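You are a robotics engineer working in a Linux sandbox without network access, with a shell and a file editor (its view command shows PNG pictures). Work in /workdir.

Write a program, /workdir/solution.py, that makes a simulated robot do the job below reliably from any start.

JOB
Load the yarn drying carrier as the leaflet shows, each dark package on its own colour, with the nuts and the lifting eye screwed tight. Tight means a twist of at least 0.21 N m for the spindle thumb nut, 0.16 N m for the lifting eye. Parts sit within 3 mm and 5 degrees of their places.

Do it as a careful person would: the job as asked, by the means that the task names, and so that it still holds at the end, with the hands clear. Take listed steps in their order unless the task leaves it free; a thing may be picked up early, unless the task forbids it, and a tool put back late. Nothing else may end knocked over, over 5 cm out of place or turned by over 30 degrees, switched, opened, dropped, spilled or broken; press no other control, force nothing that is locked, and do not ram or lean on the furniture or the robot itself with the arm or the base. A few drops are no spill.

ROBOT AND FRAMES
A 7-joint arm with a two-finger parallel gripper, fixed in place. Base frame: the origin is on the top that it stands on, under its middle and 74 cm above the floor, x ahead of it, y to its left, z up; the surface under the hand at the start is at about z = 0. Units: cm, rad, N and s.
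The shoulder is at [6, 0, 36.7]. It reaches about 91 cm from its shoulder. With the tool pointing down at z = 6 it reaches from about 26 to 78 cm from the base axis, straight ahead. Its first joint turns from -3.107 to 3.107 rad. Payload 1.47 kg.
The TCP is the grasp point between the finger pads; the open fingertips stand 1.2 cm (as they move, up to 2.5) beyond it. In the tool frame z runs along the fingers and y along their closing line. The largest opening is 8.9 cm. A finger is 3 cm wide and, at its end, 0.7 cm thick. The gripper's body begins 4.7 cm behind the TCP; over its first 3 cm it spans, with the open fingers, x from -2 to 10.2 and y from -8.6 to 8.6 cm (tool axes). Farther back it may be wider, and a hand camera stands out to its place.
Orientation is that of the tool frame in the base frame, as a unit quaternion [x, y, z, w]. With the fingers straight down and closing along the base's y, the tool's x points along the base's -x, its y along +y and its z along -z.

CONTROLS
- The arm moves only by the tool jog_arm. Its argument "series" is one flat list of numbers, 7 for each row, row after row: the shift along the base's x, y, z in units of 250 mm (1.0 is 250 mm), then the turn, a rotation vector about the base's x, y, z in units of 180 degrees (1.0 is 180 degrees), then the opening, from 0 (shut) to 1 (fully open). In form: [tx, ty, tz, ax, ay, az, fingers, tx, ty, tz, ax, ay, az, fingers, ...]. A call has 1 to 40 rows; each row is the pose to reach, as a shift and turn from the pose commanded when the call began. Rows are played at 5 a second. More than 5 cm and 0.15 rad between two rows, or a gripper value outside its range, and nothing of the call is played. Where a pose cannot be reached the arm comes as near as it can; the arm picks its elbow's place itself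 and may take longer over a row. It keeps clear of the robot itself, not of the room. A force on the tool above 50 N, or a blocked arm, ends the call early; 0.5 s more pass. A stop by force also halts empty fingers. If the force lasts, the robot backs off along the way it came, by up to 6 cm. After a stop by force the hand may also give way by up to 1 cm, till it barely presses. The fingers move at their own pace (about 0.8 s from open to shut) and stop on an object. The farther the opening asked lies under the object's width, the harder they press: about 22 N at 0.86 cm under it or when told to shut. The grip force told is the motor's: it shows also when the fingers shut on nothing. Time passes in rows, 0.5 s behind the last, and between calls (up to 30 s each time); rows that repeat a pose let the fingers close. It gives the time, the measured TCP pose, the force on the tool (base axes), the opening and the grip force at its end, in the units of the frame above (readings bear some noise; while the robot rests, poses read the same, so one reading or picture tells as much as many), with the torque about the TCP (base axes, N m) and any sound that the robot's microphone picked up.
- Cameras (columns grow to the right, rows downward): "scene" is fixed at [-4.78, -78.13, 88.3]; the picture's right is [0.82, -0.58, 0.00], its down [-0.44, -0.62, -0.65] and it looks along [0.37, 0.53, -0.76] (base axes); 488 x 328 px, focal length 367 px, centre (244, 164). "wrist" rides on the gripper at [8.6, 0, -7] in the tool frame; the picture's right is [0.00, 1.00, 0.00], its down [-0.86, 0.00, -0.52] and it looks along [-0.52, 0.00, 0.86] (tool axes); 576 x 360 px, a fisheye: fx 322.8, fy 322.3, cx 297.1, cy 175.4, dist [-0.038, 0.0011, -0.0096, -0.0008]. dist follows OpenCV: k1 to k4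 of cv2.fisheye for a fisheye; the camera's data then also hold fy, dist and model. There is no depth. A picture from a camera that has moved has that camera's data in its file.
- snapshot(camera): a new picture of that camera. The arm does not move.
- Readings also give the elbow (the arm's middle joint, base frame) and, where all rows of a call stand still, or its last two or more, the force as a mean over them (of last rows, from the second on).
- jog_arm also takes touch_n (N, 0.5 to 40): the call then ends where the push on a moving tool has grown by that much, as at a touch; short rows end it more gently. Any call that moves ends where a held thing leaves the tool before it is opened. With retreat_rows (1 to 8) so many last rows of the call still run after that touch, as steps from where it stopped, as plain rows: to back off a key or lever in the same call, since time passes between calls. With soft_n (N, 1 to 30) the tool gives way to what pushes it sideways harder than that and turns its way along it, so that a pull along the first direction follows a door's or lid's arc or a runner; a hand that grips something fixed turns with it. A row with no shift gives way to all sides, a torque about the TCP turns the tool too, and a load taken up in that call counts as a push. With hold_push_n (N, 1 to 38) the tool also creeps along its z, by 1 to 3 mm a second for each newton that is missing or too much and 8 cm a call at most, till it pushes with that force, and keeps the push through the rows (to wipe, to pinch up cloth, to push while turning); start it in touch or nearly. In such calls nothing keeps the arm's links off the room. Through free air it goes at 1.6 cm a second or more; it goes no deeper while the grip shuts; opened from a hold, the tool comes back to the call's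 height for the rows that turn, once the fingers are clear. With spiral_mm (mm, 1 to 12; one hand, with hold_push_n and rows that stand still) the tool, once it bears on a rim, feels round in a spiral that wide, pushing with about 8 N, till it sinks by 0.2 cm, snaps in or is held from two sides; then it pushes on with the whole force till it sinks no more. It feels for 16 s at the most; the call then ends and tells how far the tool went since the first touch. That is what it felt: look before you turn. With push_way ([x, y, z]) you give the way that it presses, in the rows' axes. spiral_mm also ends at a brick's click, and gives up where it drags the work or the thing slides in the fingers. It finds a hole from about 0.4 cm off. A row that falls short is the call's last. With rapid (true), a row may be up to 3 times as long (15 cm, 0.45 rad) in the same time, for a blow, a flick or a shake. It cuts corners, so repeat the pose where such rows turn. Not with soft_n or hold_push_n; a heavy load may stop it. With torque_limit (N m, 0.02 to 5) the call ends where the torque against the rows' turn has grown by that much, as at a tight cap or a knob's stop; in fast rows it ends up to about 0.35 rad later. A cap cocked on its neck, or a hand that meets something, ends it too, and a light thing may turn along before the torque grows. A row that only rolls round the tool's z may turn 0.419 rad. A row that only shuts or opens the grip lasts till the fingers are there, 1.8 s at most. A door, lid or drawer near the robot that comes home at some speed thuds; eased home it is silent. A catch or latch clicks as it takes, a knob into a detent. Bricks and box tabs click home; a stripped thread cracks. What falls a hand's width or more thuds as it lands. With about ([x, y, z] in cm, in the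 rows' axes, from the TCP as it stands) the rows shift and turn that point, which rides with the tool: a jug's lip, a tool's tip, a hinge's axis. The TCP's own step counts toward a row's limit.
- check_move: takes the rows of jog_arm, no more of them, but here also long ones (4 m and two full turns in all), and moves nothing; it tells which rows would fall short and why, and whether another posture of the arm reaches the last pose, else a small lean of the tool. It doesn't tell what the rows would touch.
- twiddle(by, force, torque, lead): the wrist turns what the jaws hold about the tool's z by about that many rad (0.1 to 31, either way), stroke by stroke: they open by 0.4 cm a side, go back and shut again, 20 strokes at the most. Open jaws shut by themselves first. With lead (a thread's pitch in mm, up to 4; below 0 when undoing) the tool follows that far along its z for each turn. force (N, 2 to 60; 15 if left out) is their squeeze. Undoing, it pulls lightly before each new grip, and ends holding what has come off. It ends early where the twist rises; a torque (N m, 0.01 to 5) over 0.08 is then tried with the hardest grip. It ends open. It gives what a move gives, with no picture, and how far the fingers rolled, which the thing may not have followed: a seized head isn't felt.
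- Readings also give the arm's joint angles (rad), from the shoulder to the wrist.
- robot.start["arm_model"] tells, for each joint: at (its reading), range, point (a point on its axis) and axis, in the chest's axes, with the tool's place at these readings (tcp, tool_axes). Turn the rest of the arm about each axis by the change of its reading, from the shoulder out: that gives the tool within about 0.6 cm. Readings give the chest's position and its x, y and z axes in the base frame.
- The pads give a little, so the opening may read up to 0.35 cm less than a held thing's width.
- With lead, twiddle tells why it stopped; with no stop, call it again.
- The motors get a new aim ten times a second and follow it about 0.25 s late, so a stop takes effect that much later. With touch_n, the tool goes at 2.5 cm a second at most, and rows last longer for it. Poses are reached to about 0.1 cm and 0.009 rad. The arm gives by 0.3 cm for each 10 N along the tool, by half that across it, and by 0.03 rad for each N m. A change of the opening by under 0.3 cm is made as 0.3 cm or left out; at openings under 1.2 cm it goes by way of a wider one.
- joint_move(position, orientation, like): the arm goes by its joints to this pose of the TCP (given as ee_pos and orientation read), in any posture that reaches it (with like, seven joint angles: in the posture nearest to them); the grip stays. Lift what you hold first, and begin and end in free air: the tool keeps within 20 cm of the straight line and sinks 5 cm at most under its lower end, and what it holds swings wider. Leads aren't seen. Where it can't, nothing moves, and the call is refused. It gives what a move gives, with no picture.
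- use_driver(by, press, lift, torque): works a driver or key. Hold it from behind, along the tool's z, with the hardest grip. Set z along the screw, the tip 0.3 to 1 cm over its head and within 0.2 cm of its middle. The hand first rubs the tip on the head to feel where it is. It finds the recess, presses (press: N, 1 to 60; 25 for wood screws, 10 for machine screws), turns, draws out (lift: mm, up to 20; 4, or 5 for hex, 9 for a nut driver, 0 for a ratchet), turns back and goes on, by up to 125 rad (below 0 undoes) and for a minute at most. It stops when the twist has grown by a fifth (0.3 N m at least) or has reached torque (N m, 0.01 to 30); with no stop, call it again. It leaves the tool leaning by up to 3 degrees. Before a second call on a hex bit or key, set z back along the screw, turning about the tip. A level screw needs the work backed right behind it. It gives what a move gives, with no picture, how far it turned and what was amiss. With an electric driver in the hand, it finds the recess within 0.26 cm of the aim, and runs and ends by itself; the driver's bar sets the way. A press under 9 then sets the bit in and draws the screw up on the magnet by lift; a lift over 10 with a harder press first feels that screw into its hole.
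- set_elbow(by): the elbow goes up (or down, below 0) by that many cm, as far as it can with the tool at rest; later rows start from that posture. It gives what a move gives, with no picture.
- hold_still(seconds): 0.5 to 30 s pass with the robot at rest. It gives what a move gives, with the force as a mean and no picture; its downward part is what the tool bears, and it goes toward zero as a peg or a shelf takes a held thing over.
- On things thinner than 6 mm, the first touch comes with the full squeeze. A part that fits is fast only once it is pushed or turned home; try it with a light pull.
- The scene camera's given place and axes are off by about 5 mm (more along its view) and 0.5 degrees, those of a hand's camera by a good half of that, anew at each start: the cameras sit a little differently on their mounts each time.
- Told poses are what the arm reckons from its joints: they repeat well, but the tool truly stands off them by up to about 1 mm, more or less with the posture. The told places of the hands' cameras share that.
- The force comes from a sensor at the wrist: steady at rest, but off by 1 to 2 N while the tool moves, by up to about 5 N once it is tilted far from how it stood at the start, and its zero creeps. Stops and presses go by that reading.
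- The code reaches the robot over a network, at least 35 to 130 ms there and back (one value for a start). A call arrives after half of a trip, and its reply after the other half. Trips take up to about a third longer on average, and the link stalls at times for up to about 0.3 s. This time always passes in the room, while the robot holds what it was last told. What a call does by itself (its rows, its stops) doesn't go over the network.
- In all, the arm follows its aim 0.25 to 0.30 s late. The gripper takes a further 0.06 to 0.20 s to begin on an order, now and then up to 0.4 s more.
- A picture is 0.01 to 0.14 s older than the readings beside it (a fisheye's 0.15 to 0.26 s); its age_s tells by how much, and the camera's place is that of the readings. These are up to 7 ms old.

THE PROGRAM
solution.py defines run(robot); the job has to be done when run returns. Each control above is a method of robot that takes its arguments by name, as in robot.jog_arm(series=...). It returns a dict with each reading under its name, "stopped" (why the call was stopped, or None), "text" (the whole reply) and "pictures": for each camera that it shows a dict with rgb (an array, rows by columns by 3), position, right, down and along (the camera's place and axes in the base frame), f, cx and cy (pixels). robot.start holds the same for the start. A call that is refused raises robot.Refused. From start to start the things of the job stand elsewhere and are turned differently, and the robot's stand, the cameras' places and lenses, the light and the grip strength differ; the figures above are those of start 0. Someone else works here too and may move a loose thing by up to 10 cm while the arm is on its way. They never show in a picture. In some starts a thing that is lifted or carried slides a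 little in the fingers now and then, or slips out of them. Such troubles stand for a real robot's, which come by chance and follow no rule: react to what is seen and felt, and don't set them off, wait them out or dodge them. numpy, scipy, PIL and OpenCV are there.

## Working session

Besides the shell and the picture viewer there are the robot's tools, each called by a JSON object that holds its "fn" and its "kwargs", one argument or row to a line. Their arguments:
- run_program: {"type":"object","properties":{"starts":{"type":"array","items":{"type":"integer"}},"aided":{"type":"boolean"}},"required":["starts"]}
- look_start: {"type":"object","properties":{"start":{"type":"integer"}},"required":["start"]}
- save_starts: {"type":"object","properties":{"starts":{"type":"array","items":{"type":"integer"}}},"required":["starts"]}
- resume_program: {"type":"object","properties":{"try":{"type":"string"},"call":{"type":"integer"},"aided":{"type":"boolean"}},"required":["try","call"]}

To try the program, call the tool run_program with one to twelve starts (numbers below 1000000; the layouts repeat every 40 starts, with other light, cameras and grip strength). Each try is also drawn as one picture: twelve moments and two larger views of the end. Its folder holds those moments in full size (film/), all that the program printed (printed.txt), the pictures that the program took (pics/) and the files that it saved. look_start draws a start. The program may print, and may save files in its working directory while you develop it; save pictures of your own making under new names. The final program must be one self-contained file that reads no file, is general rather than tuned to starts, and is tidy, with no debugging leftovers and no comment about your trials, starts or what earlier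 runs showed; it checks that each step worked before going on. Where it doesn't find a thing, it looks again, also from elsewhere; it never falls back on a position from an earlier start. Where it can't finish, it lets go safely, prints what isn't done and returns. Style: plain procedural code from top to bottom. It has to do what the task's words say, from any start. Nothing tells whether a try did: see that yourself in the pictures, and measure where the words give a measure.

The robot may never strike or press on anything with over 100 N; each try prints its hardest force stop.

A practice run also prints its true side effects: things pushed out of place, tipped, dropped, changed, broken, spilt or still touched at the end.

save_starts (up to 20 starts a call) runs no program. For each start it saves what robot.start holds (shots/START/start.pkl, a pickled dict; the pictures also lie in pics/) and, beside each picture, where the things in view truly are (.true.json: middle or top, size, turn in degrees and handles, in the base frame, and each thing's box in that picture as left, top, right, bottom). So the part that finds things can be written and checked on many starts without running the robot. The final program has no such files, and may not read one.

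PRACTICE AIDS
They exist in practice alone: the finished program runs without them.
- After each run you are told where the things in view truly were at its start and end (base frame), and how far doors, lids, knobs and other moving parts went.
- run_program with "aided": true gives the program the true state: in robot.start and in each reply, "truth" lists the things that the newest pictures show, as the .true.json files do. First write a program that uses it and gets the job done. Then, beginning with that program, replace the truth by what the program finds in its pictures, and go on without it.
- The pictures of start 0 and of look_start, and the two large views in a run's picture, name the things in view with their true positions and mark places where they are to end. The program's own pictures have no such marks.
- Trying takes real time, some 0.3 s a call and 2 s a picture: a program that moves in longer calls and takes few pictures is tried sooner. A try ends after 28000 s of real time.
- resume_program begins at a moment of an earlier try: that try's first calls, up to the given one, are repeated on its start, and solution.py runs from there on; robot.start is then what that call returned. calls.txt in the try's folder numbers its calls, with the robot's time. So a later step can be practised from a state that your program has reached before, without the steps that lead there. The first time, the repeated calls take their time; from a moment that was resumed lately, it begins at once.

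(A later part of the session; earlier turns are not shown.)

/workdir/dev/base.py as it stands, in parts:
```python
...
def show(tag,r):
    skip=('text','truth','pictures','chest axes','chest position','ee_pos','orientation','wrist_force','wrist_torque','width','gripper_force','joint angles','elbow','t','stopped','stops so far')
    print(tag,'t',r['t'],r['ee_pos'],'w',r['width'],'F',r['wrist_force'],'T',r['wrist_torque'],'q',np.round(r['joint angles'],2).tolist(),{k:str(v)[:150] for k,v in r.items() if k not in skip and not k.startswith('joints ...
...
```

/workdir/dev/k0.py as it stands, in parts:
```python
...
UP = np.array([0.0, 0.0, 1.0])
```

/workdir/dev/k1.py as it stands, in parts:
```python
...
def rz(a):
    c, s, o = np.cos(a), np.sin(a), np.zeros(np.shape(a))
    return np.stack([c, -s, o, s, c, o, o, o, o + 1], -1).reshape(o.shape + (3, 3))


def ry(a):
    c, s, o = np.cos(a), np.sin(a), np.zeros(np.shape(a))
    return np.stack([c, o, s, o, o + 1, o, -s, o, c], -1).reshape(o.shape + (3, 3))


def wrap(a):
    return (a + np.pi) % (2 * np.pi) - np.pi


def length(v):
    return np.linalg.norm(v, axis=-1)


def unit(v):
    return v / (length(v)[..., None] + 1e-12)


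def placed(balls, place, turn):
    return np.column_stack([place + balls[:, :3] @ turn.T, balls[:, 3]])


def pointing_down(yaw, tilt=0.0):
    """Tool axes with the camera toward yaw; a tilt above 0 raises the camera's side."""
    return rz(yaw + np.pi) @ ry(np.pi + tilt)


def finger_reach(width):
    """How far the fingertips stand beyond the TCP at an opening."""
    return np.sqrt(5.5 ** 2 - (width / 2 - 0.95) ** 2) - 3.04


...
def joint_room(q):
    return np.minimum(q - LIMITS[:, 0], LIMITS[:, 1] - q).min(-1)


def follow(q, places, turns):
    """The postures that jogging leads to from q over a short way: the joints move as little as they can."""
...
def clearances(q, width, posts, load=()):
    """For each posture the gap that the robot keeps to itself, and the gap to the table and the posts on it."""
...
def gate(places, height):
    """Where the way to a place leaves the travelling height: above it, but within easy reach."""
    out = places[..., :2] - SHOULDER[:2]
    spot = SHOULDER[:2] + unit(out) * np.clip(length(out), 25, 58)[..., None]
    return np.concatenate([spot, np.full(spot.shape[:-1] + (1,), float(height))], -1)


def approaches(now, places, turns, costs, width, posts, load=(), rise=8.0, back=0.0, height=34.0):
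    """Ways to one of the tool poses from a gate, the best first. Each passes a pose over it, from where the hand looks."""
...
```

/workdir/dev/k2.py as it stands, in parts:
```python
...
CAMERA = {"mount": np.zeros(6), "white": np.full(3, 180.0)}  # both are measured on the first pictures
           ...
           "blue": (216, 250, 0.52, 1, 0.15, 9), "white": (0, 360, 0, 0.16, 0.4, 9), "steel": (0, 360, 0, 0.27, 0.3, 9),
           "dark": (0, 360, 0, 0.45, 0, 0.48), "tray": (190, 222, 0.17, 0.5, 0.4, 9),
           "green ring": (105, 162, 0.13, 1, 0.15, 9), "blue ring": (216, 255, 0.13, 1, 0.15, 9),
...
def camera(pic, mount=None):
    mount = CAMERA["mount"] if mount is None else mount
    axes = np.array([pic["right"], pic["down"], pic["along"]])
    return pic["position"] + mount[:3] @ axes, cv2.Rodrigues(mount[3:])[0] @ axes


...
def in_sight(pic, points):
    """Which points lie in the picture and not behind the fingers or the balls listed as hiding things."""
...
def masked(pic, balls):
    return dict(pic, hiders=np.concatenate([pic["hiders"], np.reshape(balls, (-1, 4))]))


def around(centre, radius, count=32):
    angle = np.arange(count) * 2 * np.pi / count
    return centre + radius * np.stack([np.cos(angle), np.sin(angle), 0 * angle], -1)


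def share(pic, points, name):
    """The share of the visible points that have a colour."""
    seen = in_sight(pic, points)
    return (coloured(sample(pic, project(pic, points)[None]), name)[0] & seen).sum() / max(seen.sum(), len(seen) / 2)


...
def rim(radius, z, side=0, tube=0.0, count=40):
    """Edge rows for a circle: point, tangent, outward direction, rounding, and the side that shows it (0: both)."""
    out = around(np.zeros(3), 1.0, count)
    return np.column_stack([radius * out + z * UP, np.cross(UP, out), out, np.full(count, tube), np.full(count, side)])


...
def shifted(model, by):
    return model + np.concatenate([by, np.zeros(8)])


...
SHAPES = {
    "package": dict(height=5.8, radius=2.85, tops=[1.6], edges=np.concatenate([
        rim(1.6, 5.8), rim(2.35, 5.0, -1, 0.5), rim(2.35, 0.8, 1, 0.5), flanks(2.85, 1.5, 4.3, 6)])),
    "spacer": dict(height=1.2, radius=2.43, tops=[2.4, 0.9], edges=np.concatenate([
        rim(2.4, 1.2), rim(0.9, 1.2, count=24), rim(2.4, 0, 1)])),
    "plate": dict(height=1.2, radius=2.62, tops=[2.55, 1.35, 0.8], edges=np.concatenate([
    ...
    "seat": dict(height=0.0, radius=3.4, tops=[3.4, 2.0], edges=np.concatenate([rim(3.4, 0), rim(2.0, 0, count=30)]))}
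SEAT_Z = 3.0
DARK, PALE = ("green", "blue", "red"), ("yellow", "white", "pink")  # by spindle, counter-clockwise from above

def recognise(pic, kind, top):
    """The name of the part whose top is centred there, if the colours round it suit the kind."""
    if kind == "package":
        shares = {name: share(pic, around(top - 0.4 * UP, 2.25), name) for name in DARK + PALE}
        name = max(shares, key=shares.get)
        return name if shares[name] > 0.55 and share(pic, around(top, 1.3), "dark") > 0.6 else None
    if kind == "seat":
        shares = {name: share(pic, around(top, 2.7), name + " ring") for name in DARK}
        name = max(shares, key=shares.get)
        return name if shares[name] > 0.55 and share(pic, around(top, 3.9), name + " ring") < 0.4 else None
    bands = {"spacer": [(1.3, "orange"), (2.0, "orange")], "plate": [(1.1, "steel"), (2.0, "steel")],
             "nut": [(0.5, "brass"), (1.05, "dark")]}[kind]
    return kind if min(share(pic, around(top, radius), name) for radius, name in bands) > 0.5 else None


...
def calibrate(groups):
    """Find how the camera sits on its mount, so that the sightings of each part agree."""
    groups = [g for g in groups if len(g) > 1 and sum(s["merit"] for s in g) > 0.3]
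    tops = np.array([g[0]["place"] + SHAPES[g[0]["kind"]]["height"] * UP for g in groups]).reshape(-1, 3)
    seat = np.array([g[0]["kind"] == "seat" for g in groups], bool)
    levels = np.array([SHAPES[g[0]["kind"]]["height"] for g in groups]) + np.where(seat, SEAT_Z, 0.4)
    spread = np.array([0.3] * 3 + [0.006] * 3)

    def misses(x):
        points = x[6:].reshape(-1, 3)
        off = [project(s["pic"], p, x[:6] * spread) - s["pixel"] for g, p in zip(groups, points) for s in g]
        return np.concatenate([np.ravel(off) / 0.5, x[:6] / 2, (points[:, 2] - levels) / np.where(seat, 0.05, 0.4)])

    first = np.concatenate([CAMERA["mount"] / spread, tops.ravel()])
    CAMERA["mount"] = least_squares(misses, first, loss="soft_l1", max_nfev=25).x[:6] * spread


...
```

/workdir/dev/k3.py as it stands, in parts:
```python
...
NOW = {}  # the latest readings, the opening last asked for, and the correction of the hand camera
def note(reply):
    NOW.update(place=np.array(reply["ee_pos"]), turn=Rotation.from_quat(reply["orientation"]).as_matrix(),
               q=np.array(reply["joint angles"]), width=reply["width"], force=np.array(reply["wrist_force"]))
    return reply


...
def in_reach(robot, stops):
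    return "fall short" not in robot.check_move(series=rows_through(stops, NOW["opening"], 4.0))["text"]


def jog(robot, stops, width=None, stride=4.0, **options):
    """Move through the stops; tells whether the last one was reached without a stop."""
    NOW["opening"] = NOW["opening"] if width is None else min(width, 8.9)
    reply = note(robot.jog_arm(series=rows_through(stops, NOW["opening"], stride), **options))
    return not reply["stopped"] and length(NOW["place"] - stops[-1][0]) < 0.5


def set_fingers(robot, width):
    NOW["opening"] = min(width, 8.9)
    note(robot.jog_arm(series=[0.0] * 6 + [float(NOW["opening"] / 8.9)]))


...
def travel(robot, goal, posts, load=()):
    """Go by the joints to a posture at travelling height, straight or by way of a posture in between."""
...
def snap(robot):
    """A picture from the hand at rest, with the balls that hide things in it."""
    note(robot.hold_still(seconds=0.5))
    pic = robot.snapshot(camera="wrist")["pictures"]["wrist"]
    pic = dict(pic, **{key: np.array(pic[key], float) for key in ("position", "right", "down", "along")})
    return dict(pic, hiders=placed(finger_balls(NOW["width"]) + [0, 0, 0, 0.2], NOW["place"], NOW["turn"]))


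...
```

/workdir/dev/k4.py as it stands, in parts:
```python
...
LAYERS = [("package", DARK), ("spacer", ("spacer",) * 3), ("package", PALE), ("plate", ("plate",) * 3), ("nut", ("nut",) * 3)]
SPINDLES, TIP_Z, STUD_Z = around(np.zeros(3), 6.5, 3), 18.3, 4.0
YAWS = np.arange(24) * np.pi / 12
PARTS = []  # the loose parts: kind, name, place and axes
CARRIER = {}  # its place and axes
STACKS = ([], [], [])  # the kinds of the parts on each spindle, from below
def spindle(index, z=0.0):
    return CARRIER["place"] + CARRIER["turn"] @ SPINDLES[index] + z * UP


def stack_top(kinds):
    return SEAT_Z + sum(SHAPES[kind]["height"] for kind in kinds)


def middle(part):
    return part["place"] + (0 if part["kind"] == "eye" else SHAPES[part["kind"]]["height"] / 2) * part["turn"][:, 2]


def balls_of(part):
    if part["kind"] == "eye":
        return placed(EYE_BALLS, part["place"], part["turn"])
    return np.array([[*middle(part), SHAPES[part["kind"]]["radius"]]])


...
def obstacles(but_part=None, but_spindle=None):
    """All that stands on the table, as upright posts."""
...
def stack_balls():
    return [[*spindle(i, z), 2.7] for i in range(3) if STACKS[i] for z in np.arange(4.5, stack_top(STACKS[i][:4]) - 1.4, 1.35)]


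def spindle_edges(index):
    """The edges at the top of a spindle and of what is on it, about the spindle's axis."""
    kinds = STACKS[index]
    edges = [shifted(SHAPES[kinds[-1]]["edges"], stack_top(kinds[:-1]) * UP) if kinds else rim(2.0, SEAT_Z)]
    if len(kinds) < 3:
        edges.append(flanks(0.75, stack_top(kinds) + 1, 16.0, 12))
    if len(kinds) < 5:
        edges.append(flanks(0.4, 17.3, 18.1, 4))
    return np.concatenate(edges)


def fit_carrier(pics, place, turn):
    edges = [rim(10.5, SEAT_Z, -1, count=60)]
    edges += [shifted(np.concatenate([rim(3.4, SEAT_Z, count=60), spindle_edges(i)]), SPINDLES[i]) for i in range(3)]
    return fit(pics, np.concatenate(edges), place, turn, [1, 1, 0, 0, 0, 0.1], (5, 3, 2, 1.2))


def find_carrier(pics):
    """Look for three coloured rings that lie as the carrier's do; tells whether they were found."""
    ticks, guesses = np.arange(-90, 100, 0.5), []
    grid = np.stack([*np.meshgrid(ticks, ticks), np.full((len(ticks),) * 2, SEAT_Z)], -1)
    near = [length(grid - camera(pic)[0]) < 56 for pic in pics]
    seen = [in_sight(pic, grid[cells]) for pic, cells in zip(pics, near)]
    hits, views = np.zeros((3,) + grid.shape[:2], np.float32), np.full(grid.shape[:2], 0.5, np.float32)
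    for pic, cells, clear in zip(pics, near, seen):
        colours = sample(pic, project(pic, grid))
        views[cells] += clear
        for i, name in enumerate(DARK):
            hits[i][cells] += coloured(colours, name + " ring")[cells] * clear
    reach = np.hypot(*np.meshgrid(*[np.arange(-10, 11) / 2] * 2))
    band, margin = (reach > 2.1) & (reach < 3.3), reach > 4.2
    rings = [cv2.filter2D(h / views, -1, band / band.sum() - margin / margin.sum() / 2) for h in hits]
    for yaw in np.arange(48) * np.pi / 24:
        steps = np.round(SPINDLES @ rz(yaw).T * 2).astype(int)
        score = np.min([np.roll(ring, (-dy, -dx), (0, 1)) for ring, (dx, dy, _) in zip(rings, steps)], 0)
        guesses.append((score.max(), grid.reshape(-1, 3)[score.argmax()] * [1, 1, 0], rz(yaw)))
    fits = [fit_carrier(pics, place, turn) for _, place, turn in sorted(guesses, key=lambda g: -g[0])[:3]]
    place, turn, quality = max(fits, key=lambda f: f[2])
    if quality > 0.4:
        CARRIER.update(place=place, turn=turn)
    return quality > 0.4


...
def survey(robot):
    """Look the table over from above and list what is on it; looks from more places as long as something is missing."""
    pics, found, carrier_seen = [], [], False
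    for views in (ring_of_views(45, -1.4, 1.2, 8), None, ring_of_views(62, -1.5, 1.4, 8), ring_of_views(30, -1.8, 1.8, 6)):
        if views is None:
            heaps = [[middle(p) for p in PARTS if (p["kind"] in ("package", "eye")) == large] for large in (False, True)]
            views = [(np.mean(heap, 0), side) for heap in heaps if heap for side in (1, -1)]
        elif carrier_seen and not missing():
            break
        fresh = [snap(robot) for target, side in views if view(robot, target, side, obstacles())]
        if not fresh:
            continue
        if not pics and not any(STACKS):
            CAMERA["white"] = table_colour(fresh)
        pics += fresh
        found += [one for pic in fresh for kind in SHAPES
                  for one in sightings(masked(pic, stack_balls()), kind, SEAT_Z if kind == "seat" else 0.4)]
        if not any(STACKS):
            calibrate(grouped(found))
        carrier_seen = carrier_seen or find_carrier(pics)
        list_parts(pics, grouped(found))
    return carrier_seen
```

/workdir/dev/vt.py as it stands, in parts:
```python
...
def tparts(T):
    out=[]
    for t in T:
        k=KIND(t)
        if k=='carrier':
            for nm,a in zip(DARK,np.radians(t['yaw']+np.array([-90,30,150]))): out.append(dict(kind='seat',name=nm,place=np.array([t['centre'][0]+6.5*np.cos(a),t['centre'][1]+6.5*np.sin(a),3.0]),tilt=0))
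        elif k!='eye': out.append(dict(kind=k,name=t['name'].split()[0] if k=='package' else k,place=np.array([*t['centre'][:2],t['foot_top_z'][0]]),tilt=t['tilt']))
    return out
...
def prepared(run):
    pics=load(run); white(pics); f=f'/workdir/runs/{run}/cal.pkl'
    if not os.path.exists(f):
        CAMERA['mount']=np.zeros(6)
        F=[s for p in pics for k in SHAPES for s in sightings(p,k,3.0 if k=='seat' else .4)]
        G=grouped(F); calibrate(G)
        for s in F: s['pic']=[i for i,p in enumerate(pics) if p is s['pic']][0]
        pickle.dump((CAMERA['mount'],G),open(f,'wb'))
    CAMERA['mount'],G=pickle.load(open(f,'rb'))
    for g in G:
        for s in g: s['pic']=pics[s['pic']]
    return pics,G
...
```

```bash
cd /workdir; python3 - <<'E'
s=open('dev/k2.py').read()
s=s.replace("SEAT_Z = 3.0\n","DISC_Z, SEAT_Z = 2.7, 3.0  # the carrier's top with the rings on it, and the bosses that bear the packages\n")
s=s.replace("np.where(seat, SEAT_Z, 0.4)","np.where(seat, DISC_Z, 0.4)")
s=s.replace('''share(pic, around(top, 1.3), "dark") > 0.6''','''share(pic, around(top, 1.3), "core") > 0.6''')
s=s.replace('''"tray": (190''','''"core": (0, 360, 0, 0.4, 0, 0.68), "tray": (190''')
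open('dev/k2.py','w').write(s)
s=open('dev/k4.py').read()
s=s.replace("rim(2.0, SEAT_Z)","rim(2.0, DISC_Z)").replace("rim(10.5, SEAT_Z","rim(10.5, DISC_Z").replace("rim(3.4, SEAT_Z","rim(3.4, DISC_Z")
s=s.replace("np.full((len(ticks),) * 2, SEAT_Z)","np.full((len(ticks),) * 2, DISC_Z)").replace("SEAT_Z if kind == \"seat\"","DISC_Z if kind == \"seat\"")
open('dev/k4.py','w').write(s)
s=open('dev/vt.py').read()
s=s.replace("3.0 if k=='seat'","2.7 if k=='seat'").replace("6.5*np.sin(a),3.0]","6.5*np.sin(a),2.7]")
open('dev/vt.py','w').write(s)
E
rm runs/014*/cal.pkl
cat > dev/k5.py <<'E'


# ---------------------------------------------------------------- taking and placing

HELD = {}  # the part in the fingers, with its place and axes in the tool frame
LEANS = np.array([0, 0.2, -0.2, 0.4, -0.4, 0.6, -0.6])


def load_balls():
    return balls_of(HELD) if HELD else ()


def held_pose():
    return NOW["place"] + NOW["turn"] @ HELD["place"], NOW["turn"] @ HELD["turn"]


def still_holding():
    return abs(NOW["width"] - HELD["width"]) < 0.4


def rise(robot, height=34.0):
    """Go straight up out of the things on the table, and on to the nearest gate."""
    clear = np.array([*NOW["place"][:2], max(NOW["place"][2], min(NOW["place"][2] + 8, height))])
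    return jog(robot, [(clear, NOW["turn"]), (gate(clear, max(height, clear[2])), NOW["turn"])])


def go_to_gate(robot, ways, posts):
    """Travel to the gate of the first of the ways that the arm can follow to its end."""
    for way in ways[:1] + ways[4:40:8]:
        if travel(robot, way["high"], posts, load_balls()) and in_reach(robot, [(way[key], way["turn"]) for key in ("over", "place")]):
            return way
        if HELD and not still_holding():
            break
    return None


def settle(robot, place, turn):
    """Move to a pose, and once more if the arm stops short of it."""
    reached = jog(robot, [(place, turn)], stride=2.0)
    if reached and length((NOW["place"] - place)[:2]) > 0.05:
        reached = jog(robot, [(place, turn)])
    return reached


def level(axis):
    """The least turn that takes the upright to an axis."""
    return Rotation.align_vectors([axis], [UP])[0].as_matrix()


def grip_places(part, turns):
    """Where the TCP takes a part, for each way of holding the hand."""
    shape, axis = SHAPES[part["kind"]], part["turn"][:, 2]
    height = {"package": 4.3, "nut": 1.15}.get(part["kind"], 0.6)
    sideways, down = abs(turns[:, :, 0] @ axis), -turns[:, :, 2] @ axis
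    bite = np.clip((height - 0.2 - 1.5 * sideways) / down, -0.2, 1.0)
    return part["place"] + height * axis - (finger_reach(2 * shape["radius"]) - bite)[:, None] * turns[:, :, 2]


def recheck(pics, part):
    """Fit a part anew to fresh pictures; tells whether it is still there."""
    shape = SHAPES[part["kind"]]
    pics = [masked(pic, stack_balls()) for pic in pics if in_sight(pic, around(middle(part), shape["radius"])).mean() > 0.8]
    if not pics:
        return True
    lean = 0.1 * (part["kind"] != "nut")
    place, turn, quality = fit(pics, shape["edges"], part["place"], part["turn"], [0.5, 0.5, 0.3, lean, lean, 0], (5, 3, 2, 1.2))
    if quality < 0.45 or recognise(pics[-1], part["kind"], place + shape["height"] * turn[:, 2]) != part["name"]:
        return False
    part.update(place=place, turn=level(turn[:, 2]) if turn[2, 2] < np.cos(0.1) else np.eye(3))
    if part["turn"][2, 2] == 1:
        part["place"] = place + shape["height"] / 2 * (turn[:, 2] - UP)
    return True


def reach_down(robot, goal, turn):
    """Come down on a grip, the last bit by touch; tells whether nothing was in the way."""
    if not jog(robot, [(goal + 5.0 * UP, turn), (goal + 3.0 * UP, turn)], stride=2.5):
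        return False
    if jog(robot, [(goal, turn)], stride=0.4, touch_n=5):
        return True
    return NOW["place"][2] < goal[2] + 0.35 and jog(robot, [(NOW["place"] + 0.2 * UP, turn)])


def shut_on(robot, part, width):
    """Shut the fingers; if they hold something of that width, the part becomes the held one."""
    set_fingers(robot, 0.0)
    if abs(NOW["width"] - width) > 0.45:
        return False
    PARTS[:] = [other for other in PARTS if other is not part]
    HELD.update(part, width=NOW["width"], turn=NOW["turn"].T @ part["turn"],
                place=NOW["turn"].T @ (part["place"] - NOW["place"]) * [1, 0, 1])
    return True


def take(robot, part):
    """Take a round part by its rim and lift it; tells whether it is in the fingers."""
    width = 2 * SHAPES[part["kind"]]["radius"]
    yaw, lean = (g.ravel() for g in np.meshgrid(np.arange(len(YAWS)), LEANS))
    costs = 6 * abs(lean) + 12 * part["clutter"][yaw]
    for _ in range(3):
        posts, turns = obstacles(but_part=part), part["turn"] @ pointing_down(YAWS[yaw], lean)
        load = [[0, 0, 2.6, width / 2]]
        way = go_to_gate(robot, approaches(NOW["q"], grip_places(part, turns), turns, costs, width + 1.3, posts, load), posts)
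        if way is None:
            return False
        turn, pics = way["turn"], [snap(robot)]
        if not recheck(pics, part) or not jog(robot, [(way["over"], turn)], width + 1.3):
            return False
        pics.append(snap(robot))
        if not recheck(pics, part):
            return False
        if reach_down(robot, grip_places(part, turn[None])[0], turn) and shut_on(robot, part, width):
            jog(robot, [(NOW["place"] + 2.0 * UP, turn)], stride=0.7)
            return still_holding() and jog(robot, [(way["over"], turn), (way["gate"], turn)]) and still_holding()
        set_fingers(robot, width + 1.3)
        rise(robot)
        costs = costs + 4 * np.cos(YAWS[yaw] - YAWS[yaw[way["index"]]]) ** 8
    return False


def from_tool(pic):
    """The picture with its camera and hiders given in the tool frame."""
    axes = {key: pic[key] @ NOW["turn"] for key in ("right", "down", "along")}
    return dict(pic, **axes, position=(pic["position"] - NOW["place"]) @ NOW["turn"],
                hiders=placed(pic["hiders"], -NOW["place"] @ NOW["turn"], NOW["turn"].T))


def measure_held(pic):
    """See how the part sits in the fingers now."""
    shape, axis = SHAPES[HELD["kind"]], HELD["turn"][:, 2]
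    angle, pivot = np.arctan2(axis[0], axis[2]), shape["height"] - (1.5 if HELD["kind"] == "package" else 0.6)
    grip, edges = HELD["place"] + pivot * axis, shifted(shape["edges"], -pivot * UP)
    fits = [fit([from_tool(pic)], edges, grip + [0, 0, slid], ry(angle + swung), [0.3, 0.08, 0.3, 0.01, 0.08, 0], (8, 5, 3, 1.5))
            for slid in (0, 0.5, 1.0) for swung in (0, 0.25, -0.25)]
    place, turn, quality = max(fits, key=lambda f: f[2] - 0.03 * length(f[0] - grip))
    if quality > 0.35:
        HELD.update(place=place - pivot * turn[:, 2], turn=turn)
    return quality > 0.35


def holding_upright(spot):
    """The tool pose nearest to the present one that holds the part upright at a spot."""
    turn = level(held_pose()[1][:, 2]).T @ NOW["turn"]
    return spot - turn @ HELD["place"], turn


def aim(pic, index):
    """Fit the carrier to a close picture, then the top of one spindle; gives that spindle's place or None."""
    pic = masked(masked(pic, stack_balls()), placed(load_balls(), NOW["place"], NOW["turn"]) if HELD else ())
    place, turn, quality = fit_carrier([pic], CARRIER["place"], CARRIER["turn"])
    if quality < 0.4:
        return None
    CARRIER.update(place=place, turn=turn)
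    return fit([pic], spindle_edges(index), spindle(index), np.eye(3), [0.1, 0.1, 0, 0, 0, 0], (3, 2, 1.5))[0]


def hover(robot, index, foot):
    """Bring the held part upright over a spindle's tip, by sight; tells whether it got there."""
    posts, angle = obstacles(but_spindle=index), np.arctan2(HELD["turn"][0, 2], HELD["turn"][2, 2])
    turns = rz(YAWS) @ ry(angle).T
    places = spindle(index, foot) - turns @ HELD["place"]
    way = go_to_gate(robot, approaches(NOW["q"], places, turns, 0 * YAWS, HELD["width"] + 1.3, posts,
                                       rise=TIP_Z + 2 - foot, back=3.5), obstacles())
    if way is None or not jog(robot, [(way["over"], way["turn"])]):
        return False
    for _ in range(3):
        pic = snap(robot)
        target = aim(pic, index) if still_holding() and measure_held(pic) else None
        if target is None:
            return False
        if held_pose()[1][2, 2] > np.cos(0.05):
            return settle(robot, *holding_upright(target + (TIP_Z + 0.7) * UP))
        jog(robot, [holding_upright(np.array([*held_pose()[0][:2], TIP_Z + 2]))])
    return False


def seated(robot, index, name):
    """Look whether the newest part of a stack is down in its place."""
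    turn, shape = NOW["turn"], SHAPES[STACKS[index][-1]]
    up = np.array([*NOW["place"][:2], max(NOW["place"][2] + 4, 23)])
    jog(robot, [(up, turn), (up + UP - 3.5 * unit(turn[:, 0] * [1, 1, 0]), turn)])
    pic, foot = snap(robot), spindle(index, stack_top(STACKS[index][:-1]))
    if STACKS[index][-1] != "nut":
        pic = masked(pic, [[*spindle(index, z), 0.8] for z in np.arange(stack_top(STACKS[index]) + 1.5, TIP_Z, 0.8)])
    place, _, quality = fit([pic], shape["edges"], foot, np.eye(3), [0.15, 0.15, 0.3, 0, 0, 0], (5, 3, 2, 1.5))
    return quality > 0.4 and abs(place[2] - foot[2]) < 0.45 and recognise(pic, STACKS[index][-1], place + shape["height"] * UP) == name


def slip_on(robot, index):
    """Slide the held part down a spindle as far as the hand can follow, and let go; tells whether it is in its place."""
    kind, name, seat = HELD["kind"], HELD["name"], stack_top(STACKS[index])
    foot = max(seat + 0.15, 14.0 - (held_pose()[1].T @ (NOW["place"] - held_pose()[0]))[2])
    if not hover(robot, index, foot):
        return False
    goal = NOW["place"] + (foot - held_pose()[0][2]) * UP
    goal[2] = max(goal[2], 14.0)
    if not jog(robot, [(goal, NOW["turn"])], stride=0.5, touch_n=7) and held_pose()[0][2] > max(foot + 0.4, 15.8):
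        note(robot.jog_arm(series=[0.0] * 35, hold_push_n=5, spiral_mm=4, push_way=[0, 0, -1]))
        jog(robot, [(np.array([*NOW["place"][:2], goal[2]]), NOW["turn"])], stride=0.5, touch_n=10)
        if still_holding() and held_pose()[0][2] > max(foot + 0.4, 16.6):
            return False
    set_fingers(robot, HELD["width"] + 1.3)
    HELD.clear()
    STACKS[index].append(kind)
    if not seated(robot, index, name):
        STACKS[index].pop()
        return False
    return rise(robot)


# ---------------------------------------------------------------- screwing

PITCH = 0.125


def roll_room(way, posts, width):
    """How far the hand can roll about the upright from here; way is 1 for tightening and -1 for undoing."""
    q = NOW["q"][None]
    for angle in np.arange(0.15, 6, 0.15):
        q = follow(q, NOW["place"][None], (rz(-way * angle) @ NOW["turn"])[None])
        if joint_room(q)[0] < 0.2 or min(clearances(q, width, posts))[0] < 0.8:
            return angle - 0.15
    return 5.85


def roll(robot, angle, pivot, sink=0.0, step=0.4, **options):
    """Roll the hand about the upright through a pivot, clockwise from above; gives how far it rolled and whether it was stopped."""
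    before, count = NOW["q"].copy(), int(abs(angle) / step) + 1
    rows = []
    for s in np.arange(1, count + 1) / count:
        shift = (rz(-s * angle) - np.eye(3)) @ (NOW["place"] - pivot) - s * sink * UP
        rows += [*shift / 25, 0, 0, -s * angle / np.pi, NOW["opening"] / 8.9]
    turn = NOW["turn"]
    reply = note(robot.jog_arm(series=[float(x) for x in rows], **options))
    rolled = -Rotation.from_matrix(NOW["turn"] @ turn.T).as_rotvec()[2]
    guess = NOW["q"][6] - before[6] if reply["stopped"] else angle
    return guess + wrap(rolled - guess), bool(reply["stopped"])


def run_down(robot, index):
    """Screw a nut down stroke by stroke and tighten it; tells whether it ended tight."""
    posts, turned = obstacles(but_spindle=index), 0.0
    for _ in range(30):
        set_fingers(robot, 4.3)
        roll(robot, -roll_room(-1, posts, 4.3), NOW["place"])
        set_fingers(robot, 0.0)
        stroke = roll_room(1, posts, 4.3)
        if abs(NOW["width"] - 3.0) > 0.4 or stroke < 0.6:
            return False
        rolled, stopped = roll(robot, stroke, NOW["place"], stroke * PITCH / (2 * np.pi), torque_limit=0.15)
        turned += rolled
        if stopped or turned > 48:
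            set_fingers(robot, 4.3)
            roll(robot, -roll_room(-1, posts, 4.3) / 2, NOW["place"])
            reply = note(robot.twiddle(by=1.5, torque=0.35, lead=10 * PITCH))
            if "rose to the torque" in reply["text"]:
                return True
            if turned > 60:
                break
    return False


def screw_on(robot, index):
    """Set the held nut on a spindle and screw it tight; tells whether it is in its place."""
    if not hover(robot, index, stack_top(STACKS[index])):
        return False
    jog(robot, [(NOW["place"] - 1.3 * UP, NOW["turn"])], stride=0.2, touch_n=3)
    note(robot.jog_arm(series=[0.0] * 35, hold_push_n=5, spiral_mm=3, push_way=[0, 0, -1]))
    if not still_holding() or held_pose()[0][2] > TIP_Z - 0.3:
        return False
    centre, leaning = held_pose()[0], NOW["turn"][2, 2] > -np.cos(0.03)
    set_fingers(robot, 4.3)
    HELD.clear()
    STACKS[index].append("nut")
    if leaning:
        rise(robot)
        posts, turns = obstacles(but_spindle=index), pointing_down(YAWS)
        places = grip_places(dict(kind="nut", place=centre, turn=np.eye(3)), turns)
        way = go_to_gate(robot, approaches(NOW["q"], places, turns, 0 * YAWS, 4.3, posts), obstacles())
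        if way is None or not reach_down(robot, way["place"], way["turn"]):
            return False
    tight = run_down(robot, index)
    set_fingers(robot, 4.3)
    return seated(robot, index, "nut") and tight and rise(robot)
E
cat > dev/dbg.py <<'E'


import pickle,time
np.set_printoptions(precision=2,suppress=True,linewidth=250)
LOG=[]; _F=open('trace.txt','w'); _D=[0]; _T=[0.0]
def _s(x,n=150):
    if isinstance(x,dict): return '{%s %s}'%(x.get('name',''),_s(x.get('place','')))
    if isinstance(x,tuple): return '('+', '.join(_s(y) for y in x)+')'
    if isinstance(x,np.ndarray) and x.shape==(3,3): return 'z'+str(x[:,2])
    if isinstance(x,(float,np.floating)): return '%.2f'%x
    if isinstance(x,list) and x and isinstance(x[0],dict): return '[%d]'%len(x)
    return str(x)[:n].replace('\n','')
def P(*a): print(' '*_D[0],*a,file=_F,flush=True)
def _trace(name):
    f=globals()[name]
    def g(*a,**k):
        args=' '.join(_s(x,30) for x in a if isinstance(x,(int,str,float,dict)))
        big=name in _BIG
        if big: P('>',name,args,'t=%.0f'%_T[0]); _D[0]+=1
        try: r=f(*a,**k)
        finally:
            if big: _D[0]-=1
        P('<',name,'' if big else args,'=',_s(r)); return r
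    globals()[name]=g
_BIG=[n for n in 'survey take slip_on screw_on run_down hover seated take_eye set_eye screw_eye recover stand_up'.split() if n in globals()]
for n in _BIG+[n for n in 'recheck measure_held aim fit_carrier find_carrier reach_down shut_on eye_in missing recognise_top'.split() if n in globals()]: _trace(n)
_snap=snap
def snap(robot):
    p=_snap(robot); p['i']=len(LOG)
    LOG.append(dict(pic=p,p=NOW['place'],R=NOW['turn'],w=NOW['width'],held=dict(HELD),stacks=[list(s) for s in STACKS],carrier=dict(CARRIER),cam=dict(CAMERA),parts=[dict(x) for x in PARTS],t=_T[0],truth=_TR[0]))
    P('snap',len(LOG)-1,NOW['place']); return p
_fit=fit; _LASTFIT=[None]
def fit(*a,**k):
    r=_fit(*a,**k); _LASTFIT[0]=r
    import sys
    who=sys._getframe(1).f_code.co_name
    if who in ('recheck','seated'): P('  fit',who,_s(r))
    return r
_mh=measure_held
def measure_held(pic):
    b=(HELD['place'].copy(),HELD['turn'][:,2].copy()); r=_mh(pic); P('  held',b[0],b[1],'->',HELD['place'],HELD['turn'][:,2]); return r
_gg=go_to_gate
def go_to_gate(robot,ways,posts):
    w=_gg(robot,ways,posts)
    P('way',len(ways),'None' if w is None else 'rank %d cost %.1f z%s x%s q%s'%([i for i,x in enumerate(ways) if x is w][0],w['cost'],w['turn'][:,2],w['turn'][:,0],w['q'])); return w
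_TR=[None]
class _R:
    def __init__(s,r): s.r=r; s.start=r.start; s.Refused=r.Refused; s.n=0
    def __getattr__(s,name):
        def call(**k):
            s.n+=1
            try: r=getattr(s.r,name)(**k)
            except s.r.Refused as e: P('#%d'%s.n,name,'REFUSED',str(e)[:150]); raise
            _T[0]=r.get('t',_T[0])
            if r.get('truth'): _TR[0]=r['truth']
            o={a:b for a,b in k.items() if a not in('series','position','orientation','like','seconds','camera')}
            if name=='check_move':
                if 'fall short' in r['text']: P('#%d'%s.n,name,r['text'][:200])
            elif name not in('snapshot','hold_still') and (o or r.get('stopped') or r.get('heard') or _VERB[0]):
                ex={a:b for a,b in r.items() if a in('heard','fingers rolled','strokes','the tool went since the first touch') or a.startswith('stopped in')}
                P('#%d'%s.n,name,o or '','p',np.array(r['ee_pos']),'w',r['width'],'F',r['wrist_force'],'T',r['wrist_torque'],'STOP '+str(r['stopped'])[:110] if r.get('stopped') else '',_s(str(ex),200) if ex else '', r['text'][r['text'].find('the twist'):][:70] if name=='twiddle' else '')
            return r
        return call
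_VERB=[False]
_run=run
def run(robot):
    try: _run(_R(robot))
    finally:
        pickle.dump(LOG,open('log.pkl','wb')); print('stacks',[len(s) for s in STACKS],'t %.0f'%_T[0])
E
cat > dev/e2.py <<'E'


def run(robot):
    note(robot.start); NOW["opening"] = 8.9
    rise(robot, 40)
    survey(robot)
    P(CAMERA, CARRIER['place'], [(p['name'], p['place']) for p in PARTS])
    for kind, names in LAYERS:
        for index, name in enumerate(names):
            for attempt in range(2):
                parts = [p for p in PARTS if p["name"] == name]
                if parts and take(robot, parts[0]) and (screw_on if kind == "nut" else slip_on)(robot, index):
                    break
                if HELD and still_holding():
                    print('stuck', name); return
                HELD.clear(); set_fingers(robot, 8.9); rise(robot); survey(robot)
            else:
                print('failed', name); return
E
cat > build.sh <<'E'
#!/bin/sh
cd /workdir/dev; cat k0.py k1.py k2.py k2b.py k3.py k4.py k5.py "$@" > ../solution.py; python3 -m py_compile ../solution.py && wc -l ../solution.py
E
chmod +x build.sh; ./build.sh e2.py dbg.py
```

```text
1177 ../solution.py
```

{"fn": "run_program", "kwargs": {
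  "starts": [11,4,2],
  "aided": true
}}

```text
start 11: the program ran to its end; ended at 892 s after 533 calls; force stops 0; side effects: none; picture: runs/015_start11/film.png
truly, at the start (base frame, cm): drying carrier middle [32.9, 14.3, 9.2], turned -180.0 degrees; red yarn package middle [37.4, 30.2, 3.6], turned -93.0 degrees; pink yarn package middle [20.5, 49.0, 3.4], turned -90.0 degrees; package spacer middle [39.5, -4.8, 1.1], turned -90.0 degrees; top plate middle [30.0, -4.8, 1.1], turned -90.0 degrees; green yarn package middle [19.6, 36.4, 3.4], turned -27.0 degrees; yellow yarn package middle [30.0, 33.0, 3.4], turned -90.0 degrees; package spacer middle [39.5, -13.0, 1.1], turned -90.0 degrees; top plate middle [31.8, -17.8, 1.1], turned -65.0 degrees; blue yarn package middle [30.6, 44.3, 3.4], turned -134.0 degrees; white yarn package middle [39.5, 49.0, 3.4], turned -90.0 degrees; package spacer middle [27.5, -30.8, 0.6], turned 59.0 degrees; top plate middle [38.0, -31.3, 0.6], turned -17.0 degrees; spindle thumb nut middle [23.0, -4.1, 1.4], turned -4.0 degrees; spindle thumb nut middle [20.5, -13.0, 1.4], turned -90.0 degrees; spindle thumb nut middle [22.3, -22.4, 1.4], turned -117.0 degrees
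truly, at the end (base frame, cm): drying carrier middle [32.9, 14.3, 9.2], turned -180.0 degrees; red yarn package middle [38.5, 11.1, 5.9], turned -151.0 degrees; pink yarn package middle [20.5, 49.0, 3.4], turned -90.0 degrees; package spacer middle [32.8, 20.9, 9.4], turned -15.0 degrees; top plate middle [29.9, -4.8, 1.1], turned -90.0 degrees; green yarn package middle [32.8, 20.7, 5.9], turned 5.0 degrees; yellow yarn package middle [30.0, 33.0, 3.4], turned -90.0 degrees; package spacer middle [27.3, 11.0, 9.4], turned -125.0 degrees; top plate middle [31.7, -17.8, 1.1], turned -65.0 degrees; blue yarn package middle [27.2, 11.0, 5.9], turned 46.0 degrees; white yarn package middle [39.5, 48.9, 3.4], turned -90.0 degrees; package spacer middle [27.2, 11.1, 10.6], turned -137.0 degrees; top plate middle [38.0, -31.3, 0.6], turned -17.0 degrees; spindle thumb nut middle [22.9, -4.1, 1.4], turned -4.0 degrees; spindle thumb nut middle [20.4, -13.0, 1.4], turned -90.0 degrees; spindle thumb nut middle [22.3, -22.4, 1.4], turned -117.0 degrees
failed spacer
stacks [2, 2, 1] t 892

start 4: the program ran to its end; ended at 351 s after 250 calls; force stops 0; side effects: yc white is still touched; picture: runs/015_start4/film.png
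truly, at the start (base frame, cm): drying carrier middle [24.3, 22.6, 9.2], turned -88.0 degrees; red yarn package middle [37.4, 42.5, 3.4], turned -95.0 degrees; pink yarn package middle [23.4, 51.8, 3.4], turned 113.0 degrees; package spacer middle [36.5, 6.7, 1.1], turned -97.0 degrees; top plate middle [29.1, -25.2, 0.6], turned 112.0 degrees; green yarn package middle [18.4, 44.2, 3.4], turned -95.0 degrees; yellow yarn package middle [27.9, 43.4, 3.4], turned -95.0 degrees; package spacer middle [39.0, -20.9, 0.6], turned -130.0 degrees; top plate middle [30.0, -3.0, 1.1], turned -90.0 degrees; blue yarn package middle [24.3, 61.5, 3.4], turned -143.0 degrees; white yarn package middle [41.1, 61.0, 3.6], turned -152.0 degrees; package spacer middle [39.5, -11.2, 1.1], turned -90.0 degrees; top plate middle [30.0, -11.2, 1.1], turned -90.0 degrees; spindle thumb nut middle [23.1, 7.9, 1.4], turned -138.0 degrees; spindle thumb nut middle [20.8, -6.8, 1.4], turned 3.0 degrees; spindle thumb nut middle [22.6, -1.1, 1.4], turned -66.0 degrees
truly, at the end (base frame, cm): drying carrier middle [24.3, 22.6, 9.2], turned -88.0 degrees; red yarn package middle [27.4, 28.4, 5.9], turned -124.0 degrees; pink yarn package middle [23.4, 51.7, 3.4], turned 113.0 degrees; package spacer middle [17.8, 22.5, 9.4], turned -69.0 degrees; top plate middle [29.1, -25.2, 0.6], turned 112.0 degrees; green yarn package middle [17.8, 22.4, 5.9], turned 10.0 degrees; yellow yarn package middle [17.9, 22.5, 12.9], turned -21.0 degrees; package spacer middle [27.5, 28.3, 9.4], turned -95.0 degrees; top plate middle [30.0, -3.1, 1.1], turned -90.0 degrees; blue yarn package middle [27.8, 17.0, 5.9], turned 110.0 degrees; white yarn package middle [28.5, 19.8, 23.2], turned 118.0 degrees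; package spacer middle [27.8, 17.0, 9.4], turned -95.0 degrees; top plate middle [29.9, -11.3, 1.1], turned -90.0 degrees; spindle thumb nut middle [23.1, 7.9, 1.4], turned -138.0 degrees; spindle thumb nut middle [20.7, -6.8, 1.4], turned 2.0 degrees; spindle thumb nut middle [22.6, -1.1, 1.4], turned -66.0 degrees
stuck white
stacks [3, 2, 2] t 351

start 2: the program ran to its end; ended at 519 s after 411 calls; force stops 0; side effects: yc plate0 is still touched; picture: runs/015_start2/film.png
truly, at the start (base frame, cm): drying carrier middle [26.6, 13.3, 9.2], turned -85.0 degrees; red yarn package middle [38.7, 38.0, 3.4], turned 59.0 degrees; pink yarn package middle [20.5, 50.3, 3.4], turned -89.0 degrees; package spacer middle [39.5, -4.8, 1.1], turned -90.0 degrees; top plate middle [30.0, -4.8, 1.1], turned -90.0 degrees; green yarn package middle [26.3, 35.5, 3.4], turned -79.0 degrees; yellow yarn package middle [27.5, 52.8, 3.5], turned -1.0 degrees; package spacer middle [39.5, -13.0, 1.1], turned -90.0 degrees; top plate middle [30.0, -13.0, 1.1], turned -90.0 degrees; blue yarn package middle [29.1, 44.4, 3.4], turned 75.0 degrees; white yarn package middle [39.5, 50.6, 3.4], turned -89.0 degrees; package spacer middle [36.9, -33.9, 0.6], turned 16.0 degrees; top plate middle [27.3, -33.7, 0.6], turned -168.0 degrees; spindle thumb nut middle [20.5, -4.8, 1.4], turned -90.0 degrees; spindle thumb nut middle [22.5, -12.1, 1.4], turned 134.0 degrees; spindle thumb nut middle [20.5, -21.2, 1.4], turned -90.0 degrees
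truly, at the end (base frame, cm): drying carrier middle [26.6, 13.3, 9.2], turned -85.0 degrees; red yarn package middle [29.4, 19.2, 5.9], turned 16.0 degrees; pink yarn package middle [29.3, 19.1, 12.9], turned -89.0 degrees; package spacer middle [20.1, 12.8, 9.4], turned 179.0 degrees; top plate middle [51.1, 35.5, 35.5], turned -29.0 degrees; green yarn package middle [20.1, 12.7, 5.9], turned -65.0 degrees; yellow yarn package middle [20.1, 12.8, 12.9], turned -61.0 degrees; package spacer middle [30.4, 8.0, 9.4], turned -79.0 degrees; top plate middle [20.2, 12.7, 16.4], turned 135.0 degrees; blue yarn package middle [30.2, 7.9, 5.9], turned 165.0 degrees; white yarn package middle [30.2, 8.0, 12.9], turned -61.0 degrees; package spacer middle [29.4, 19.1, 9.4], turned 58.0 degrees; top plate middle [30.3, 8.0, 16.4], turned -168.0 degrees; spindle thumb nut middle [20.5, -4.8, 1.4], turned -90.0 degrees; spindle thumb nut middle [22.5, -12.1, 1.4], turned 134.0 degrees; spindle thumb nut middle [20.5, -21.2, 1.4], turned -90.0 degrees
stuck plate
stacks [4, 4, 3] t 517
```

```bash
cd /workdir; tail -22 runs/015_start4/trace.txt | cut -c1-230; echo; tail -22 runs/015_start2/trace.txt | cut -c1-230; echo; grep -E "seated|slip_on|< take|> surv" runs/015_start11/trace.txt | grep -v "> seated" | cut -c1-120 | head -40
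```

```text
  < shut_on {white [41.02 60.89  0.86]} 5.70 = True
 < take  = True
 > slip_on 1 t=340
  > hover 1 10.15 t=340
   way 137 rank 0 cost 0.7 z[-0. -0. -1.] x[-0.26 -0.97  0.  ] q[ 0.67 -0.31 -0.01  2.93 -0.01  0.52  2.5 ]
   snap 46 [28.47 20.26 25.78]
   < measure_held { } = True
     held [-0.13 -0.    5.4 ] [ 0. -0. -1.] -> [0.34 0.17 5.64] [-0.21 -0.   -0.98]
   < fit_carrier  = ([24.27 22.55 -0.  ], z[-0. -0.  1.], 0.66)
   < aim { } 1 = [27.68 16.99 -0.  ]
   snap 47 [28.2  19.04 25.85]
   < measure_held { } = True
     held [0.34 0.17 5.64] [-0.21 -0.   -0.98] -> [-0.27  0.21  5.44] [ 0.05  0.01 -1.  ]
   < fit_carrier  = ([24.23 22.55 -0.  ], z[-0. -0.  1.], 0.60)
   < aim { } 1 = [27.61 16.97  0.  ]
   snap 48 [28.63 20.42 25.71]
   < measure_held { } = True
     held [-0.27  0.21  5.44] [ 0.05  0.01 -1.  ] -> [0.24 0.13 5.6 ] [-0.16  0.01 -0.99]
   < fit_carrier  = ([24.26 22.53 -0.  ], z[-0. -0.  1.], 0.67)
   < aim { } 1 = [27.65 16.95  0.  ]
  < hover  = False
 < slip_on  = False

   #393 joint_move REFUSED it found no way there; nothing moved
   #394 joint_move REFUSED it found no way there; nothing moved
   #395 joint_move REFUSED it found no way there; nothing moved
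   #396 joint_move REFUSED it found no way there; nothing moved
   #397 joint_move REFUSED it found no way there; nothing moved
   #398 joint_move REFUSED it found no way there; nothing moved
   #399 joint_move REFUSED it found no way there; nothing moved
   #400 joint_move REFUSED it found no way there; nothing moved
   #401 joint_move REFUSED it found no way there; nothing moved
   #402 joint_move REFUSED it found no way there; nothing moved
   #403 joint_move REFUSED it found no way there; nothing moved
   #404 joint_move REFUSED it found no way there; nothing moved
   #405 joint_move REFUSED it found no way there; nothing moved
   #406 joint_move REFUSED it found no way there; nothing moved
   #407 joint_move REFUSED it found no way there; nothing moved
   #408 joint_move REFUSED it found no way there; nothing moved
   #409 joint_move REFUSED it found no way there; nothing moved
   #410 joint_move REFUSED it found no way there; nothing moved
   #411 joint_move REFUSED it found no way there; nothing moved
   way 125 None
  < hover  = False
 < slip_on  = False

 > survey  t=1
 < take  = False
 > survey  t=106
 < take  = True
 > slip_on 0 t=201
     fit seated ([33.1  20.85  2.94], z[-0.  0.  1.], 0.65)
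  < seated  = True
 < slip_on  = True
 < take  = True
 > slip_on 1 t=238
     fit seated ([27.42 10.93  3.14], z[ 0. -0.  1.], 0.57)
  < seated  = True
 < slip_on  = True
 < take  = True
 > slip_on 2 t=281
     fit seated ([38.52 10.83  3.04], z[ 0. -0.  1.], 0.60)
  < seated  = True
 < slip_on  = True
 < take  = True
 > slip_on 0 t=313
     fit seated ([32.9  20.69  8.96], z[ 0. -0.  1.], 0.76)
  < seated  = True
 < slip_on  = True
 < take  = True
 > slip_on 1 t=354
     fit seated ([27.27 11.32  8.77], z[0. 0. 1.], 0.19)
  < seated  = False
 < slip_on  = False
 > survey  t=382
 < take  = True
 > slip_on 1 t=559
     fit seated ([27.24 11.14  9.08], z[-0. -0.  1.], 0.60)
  < seated  = True
 < slip_on  = True
 > survey  t=578
 > survey  t=742
```

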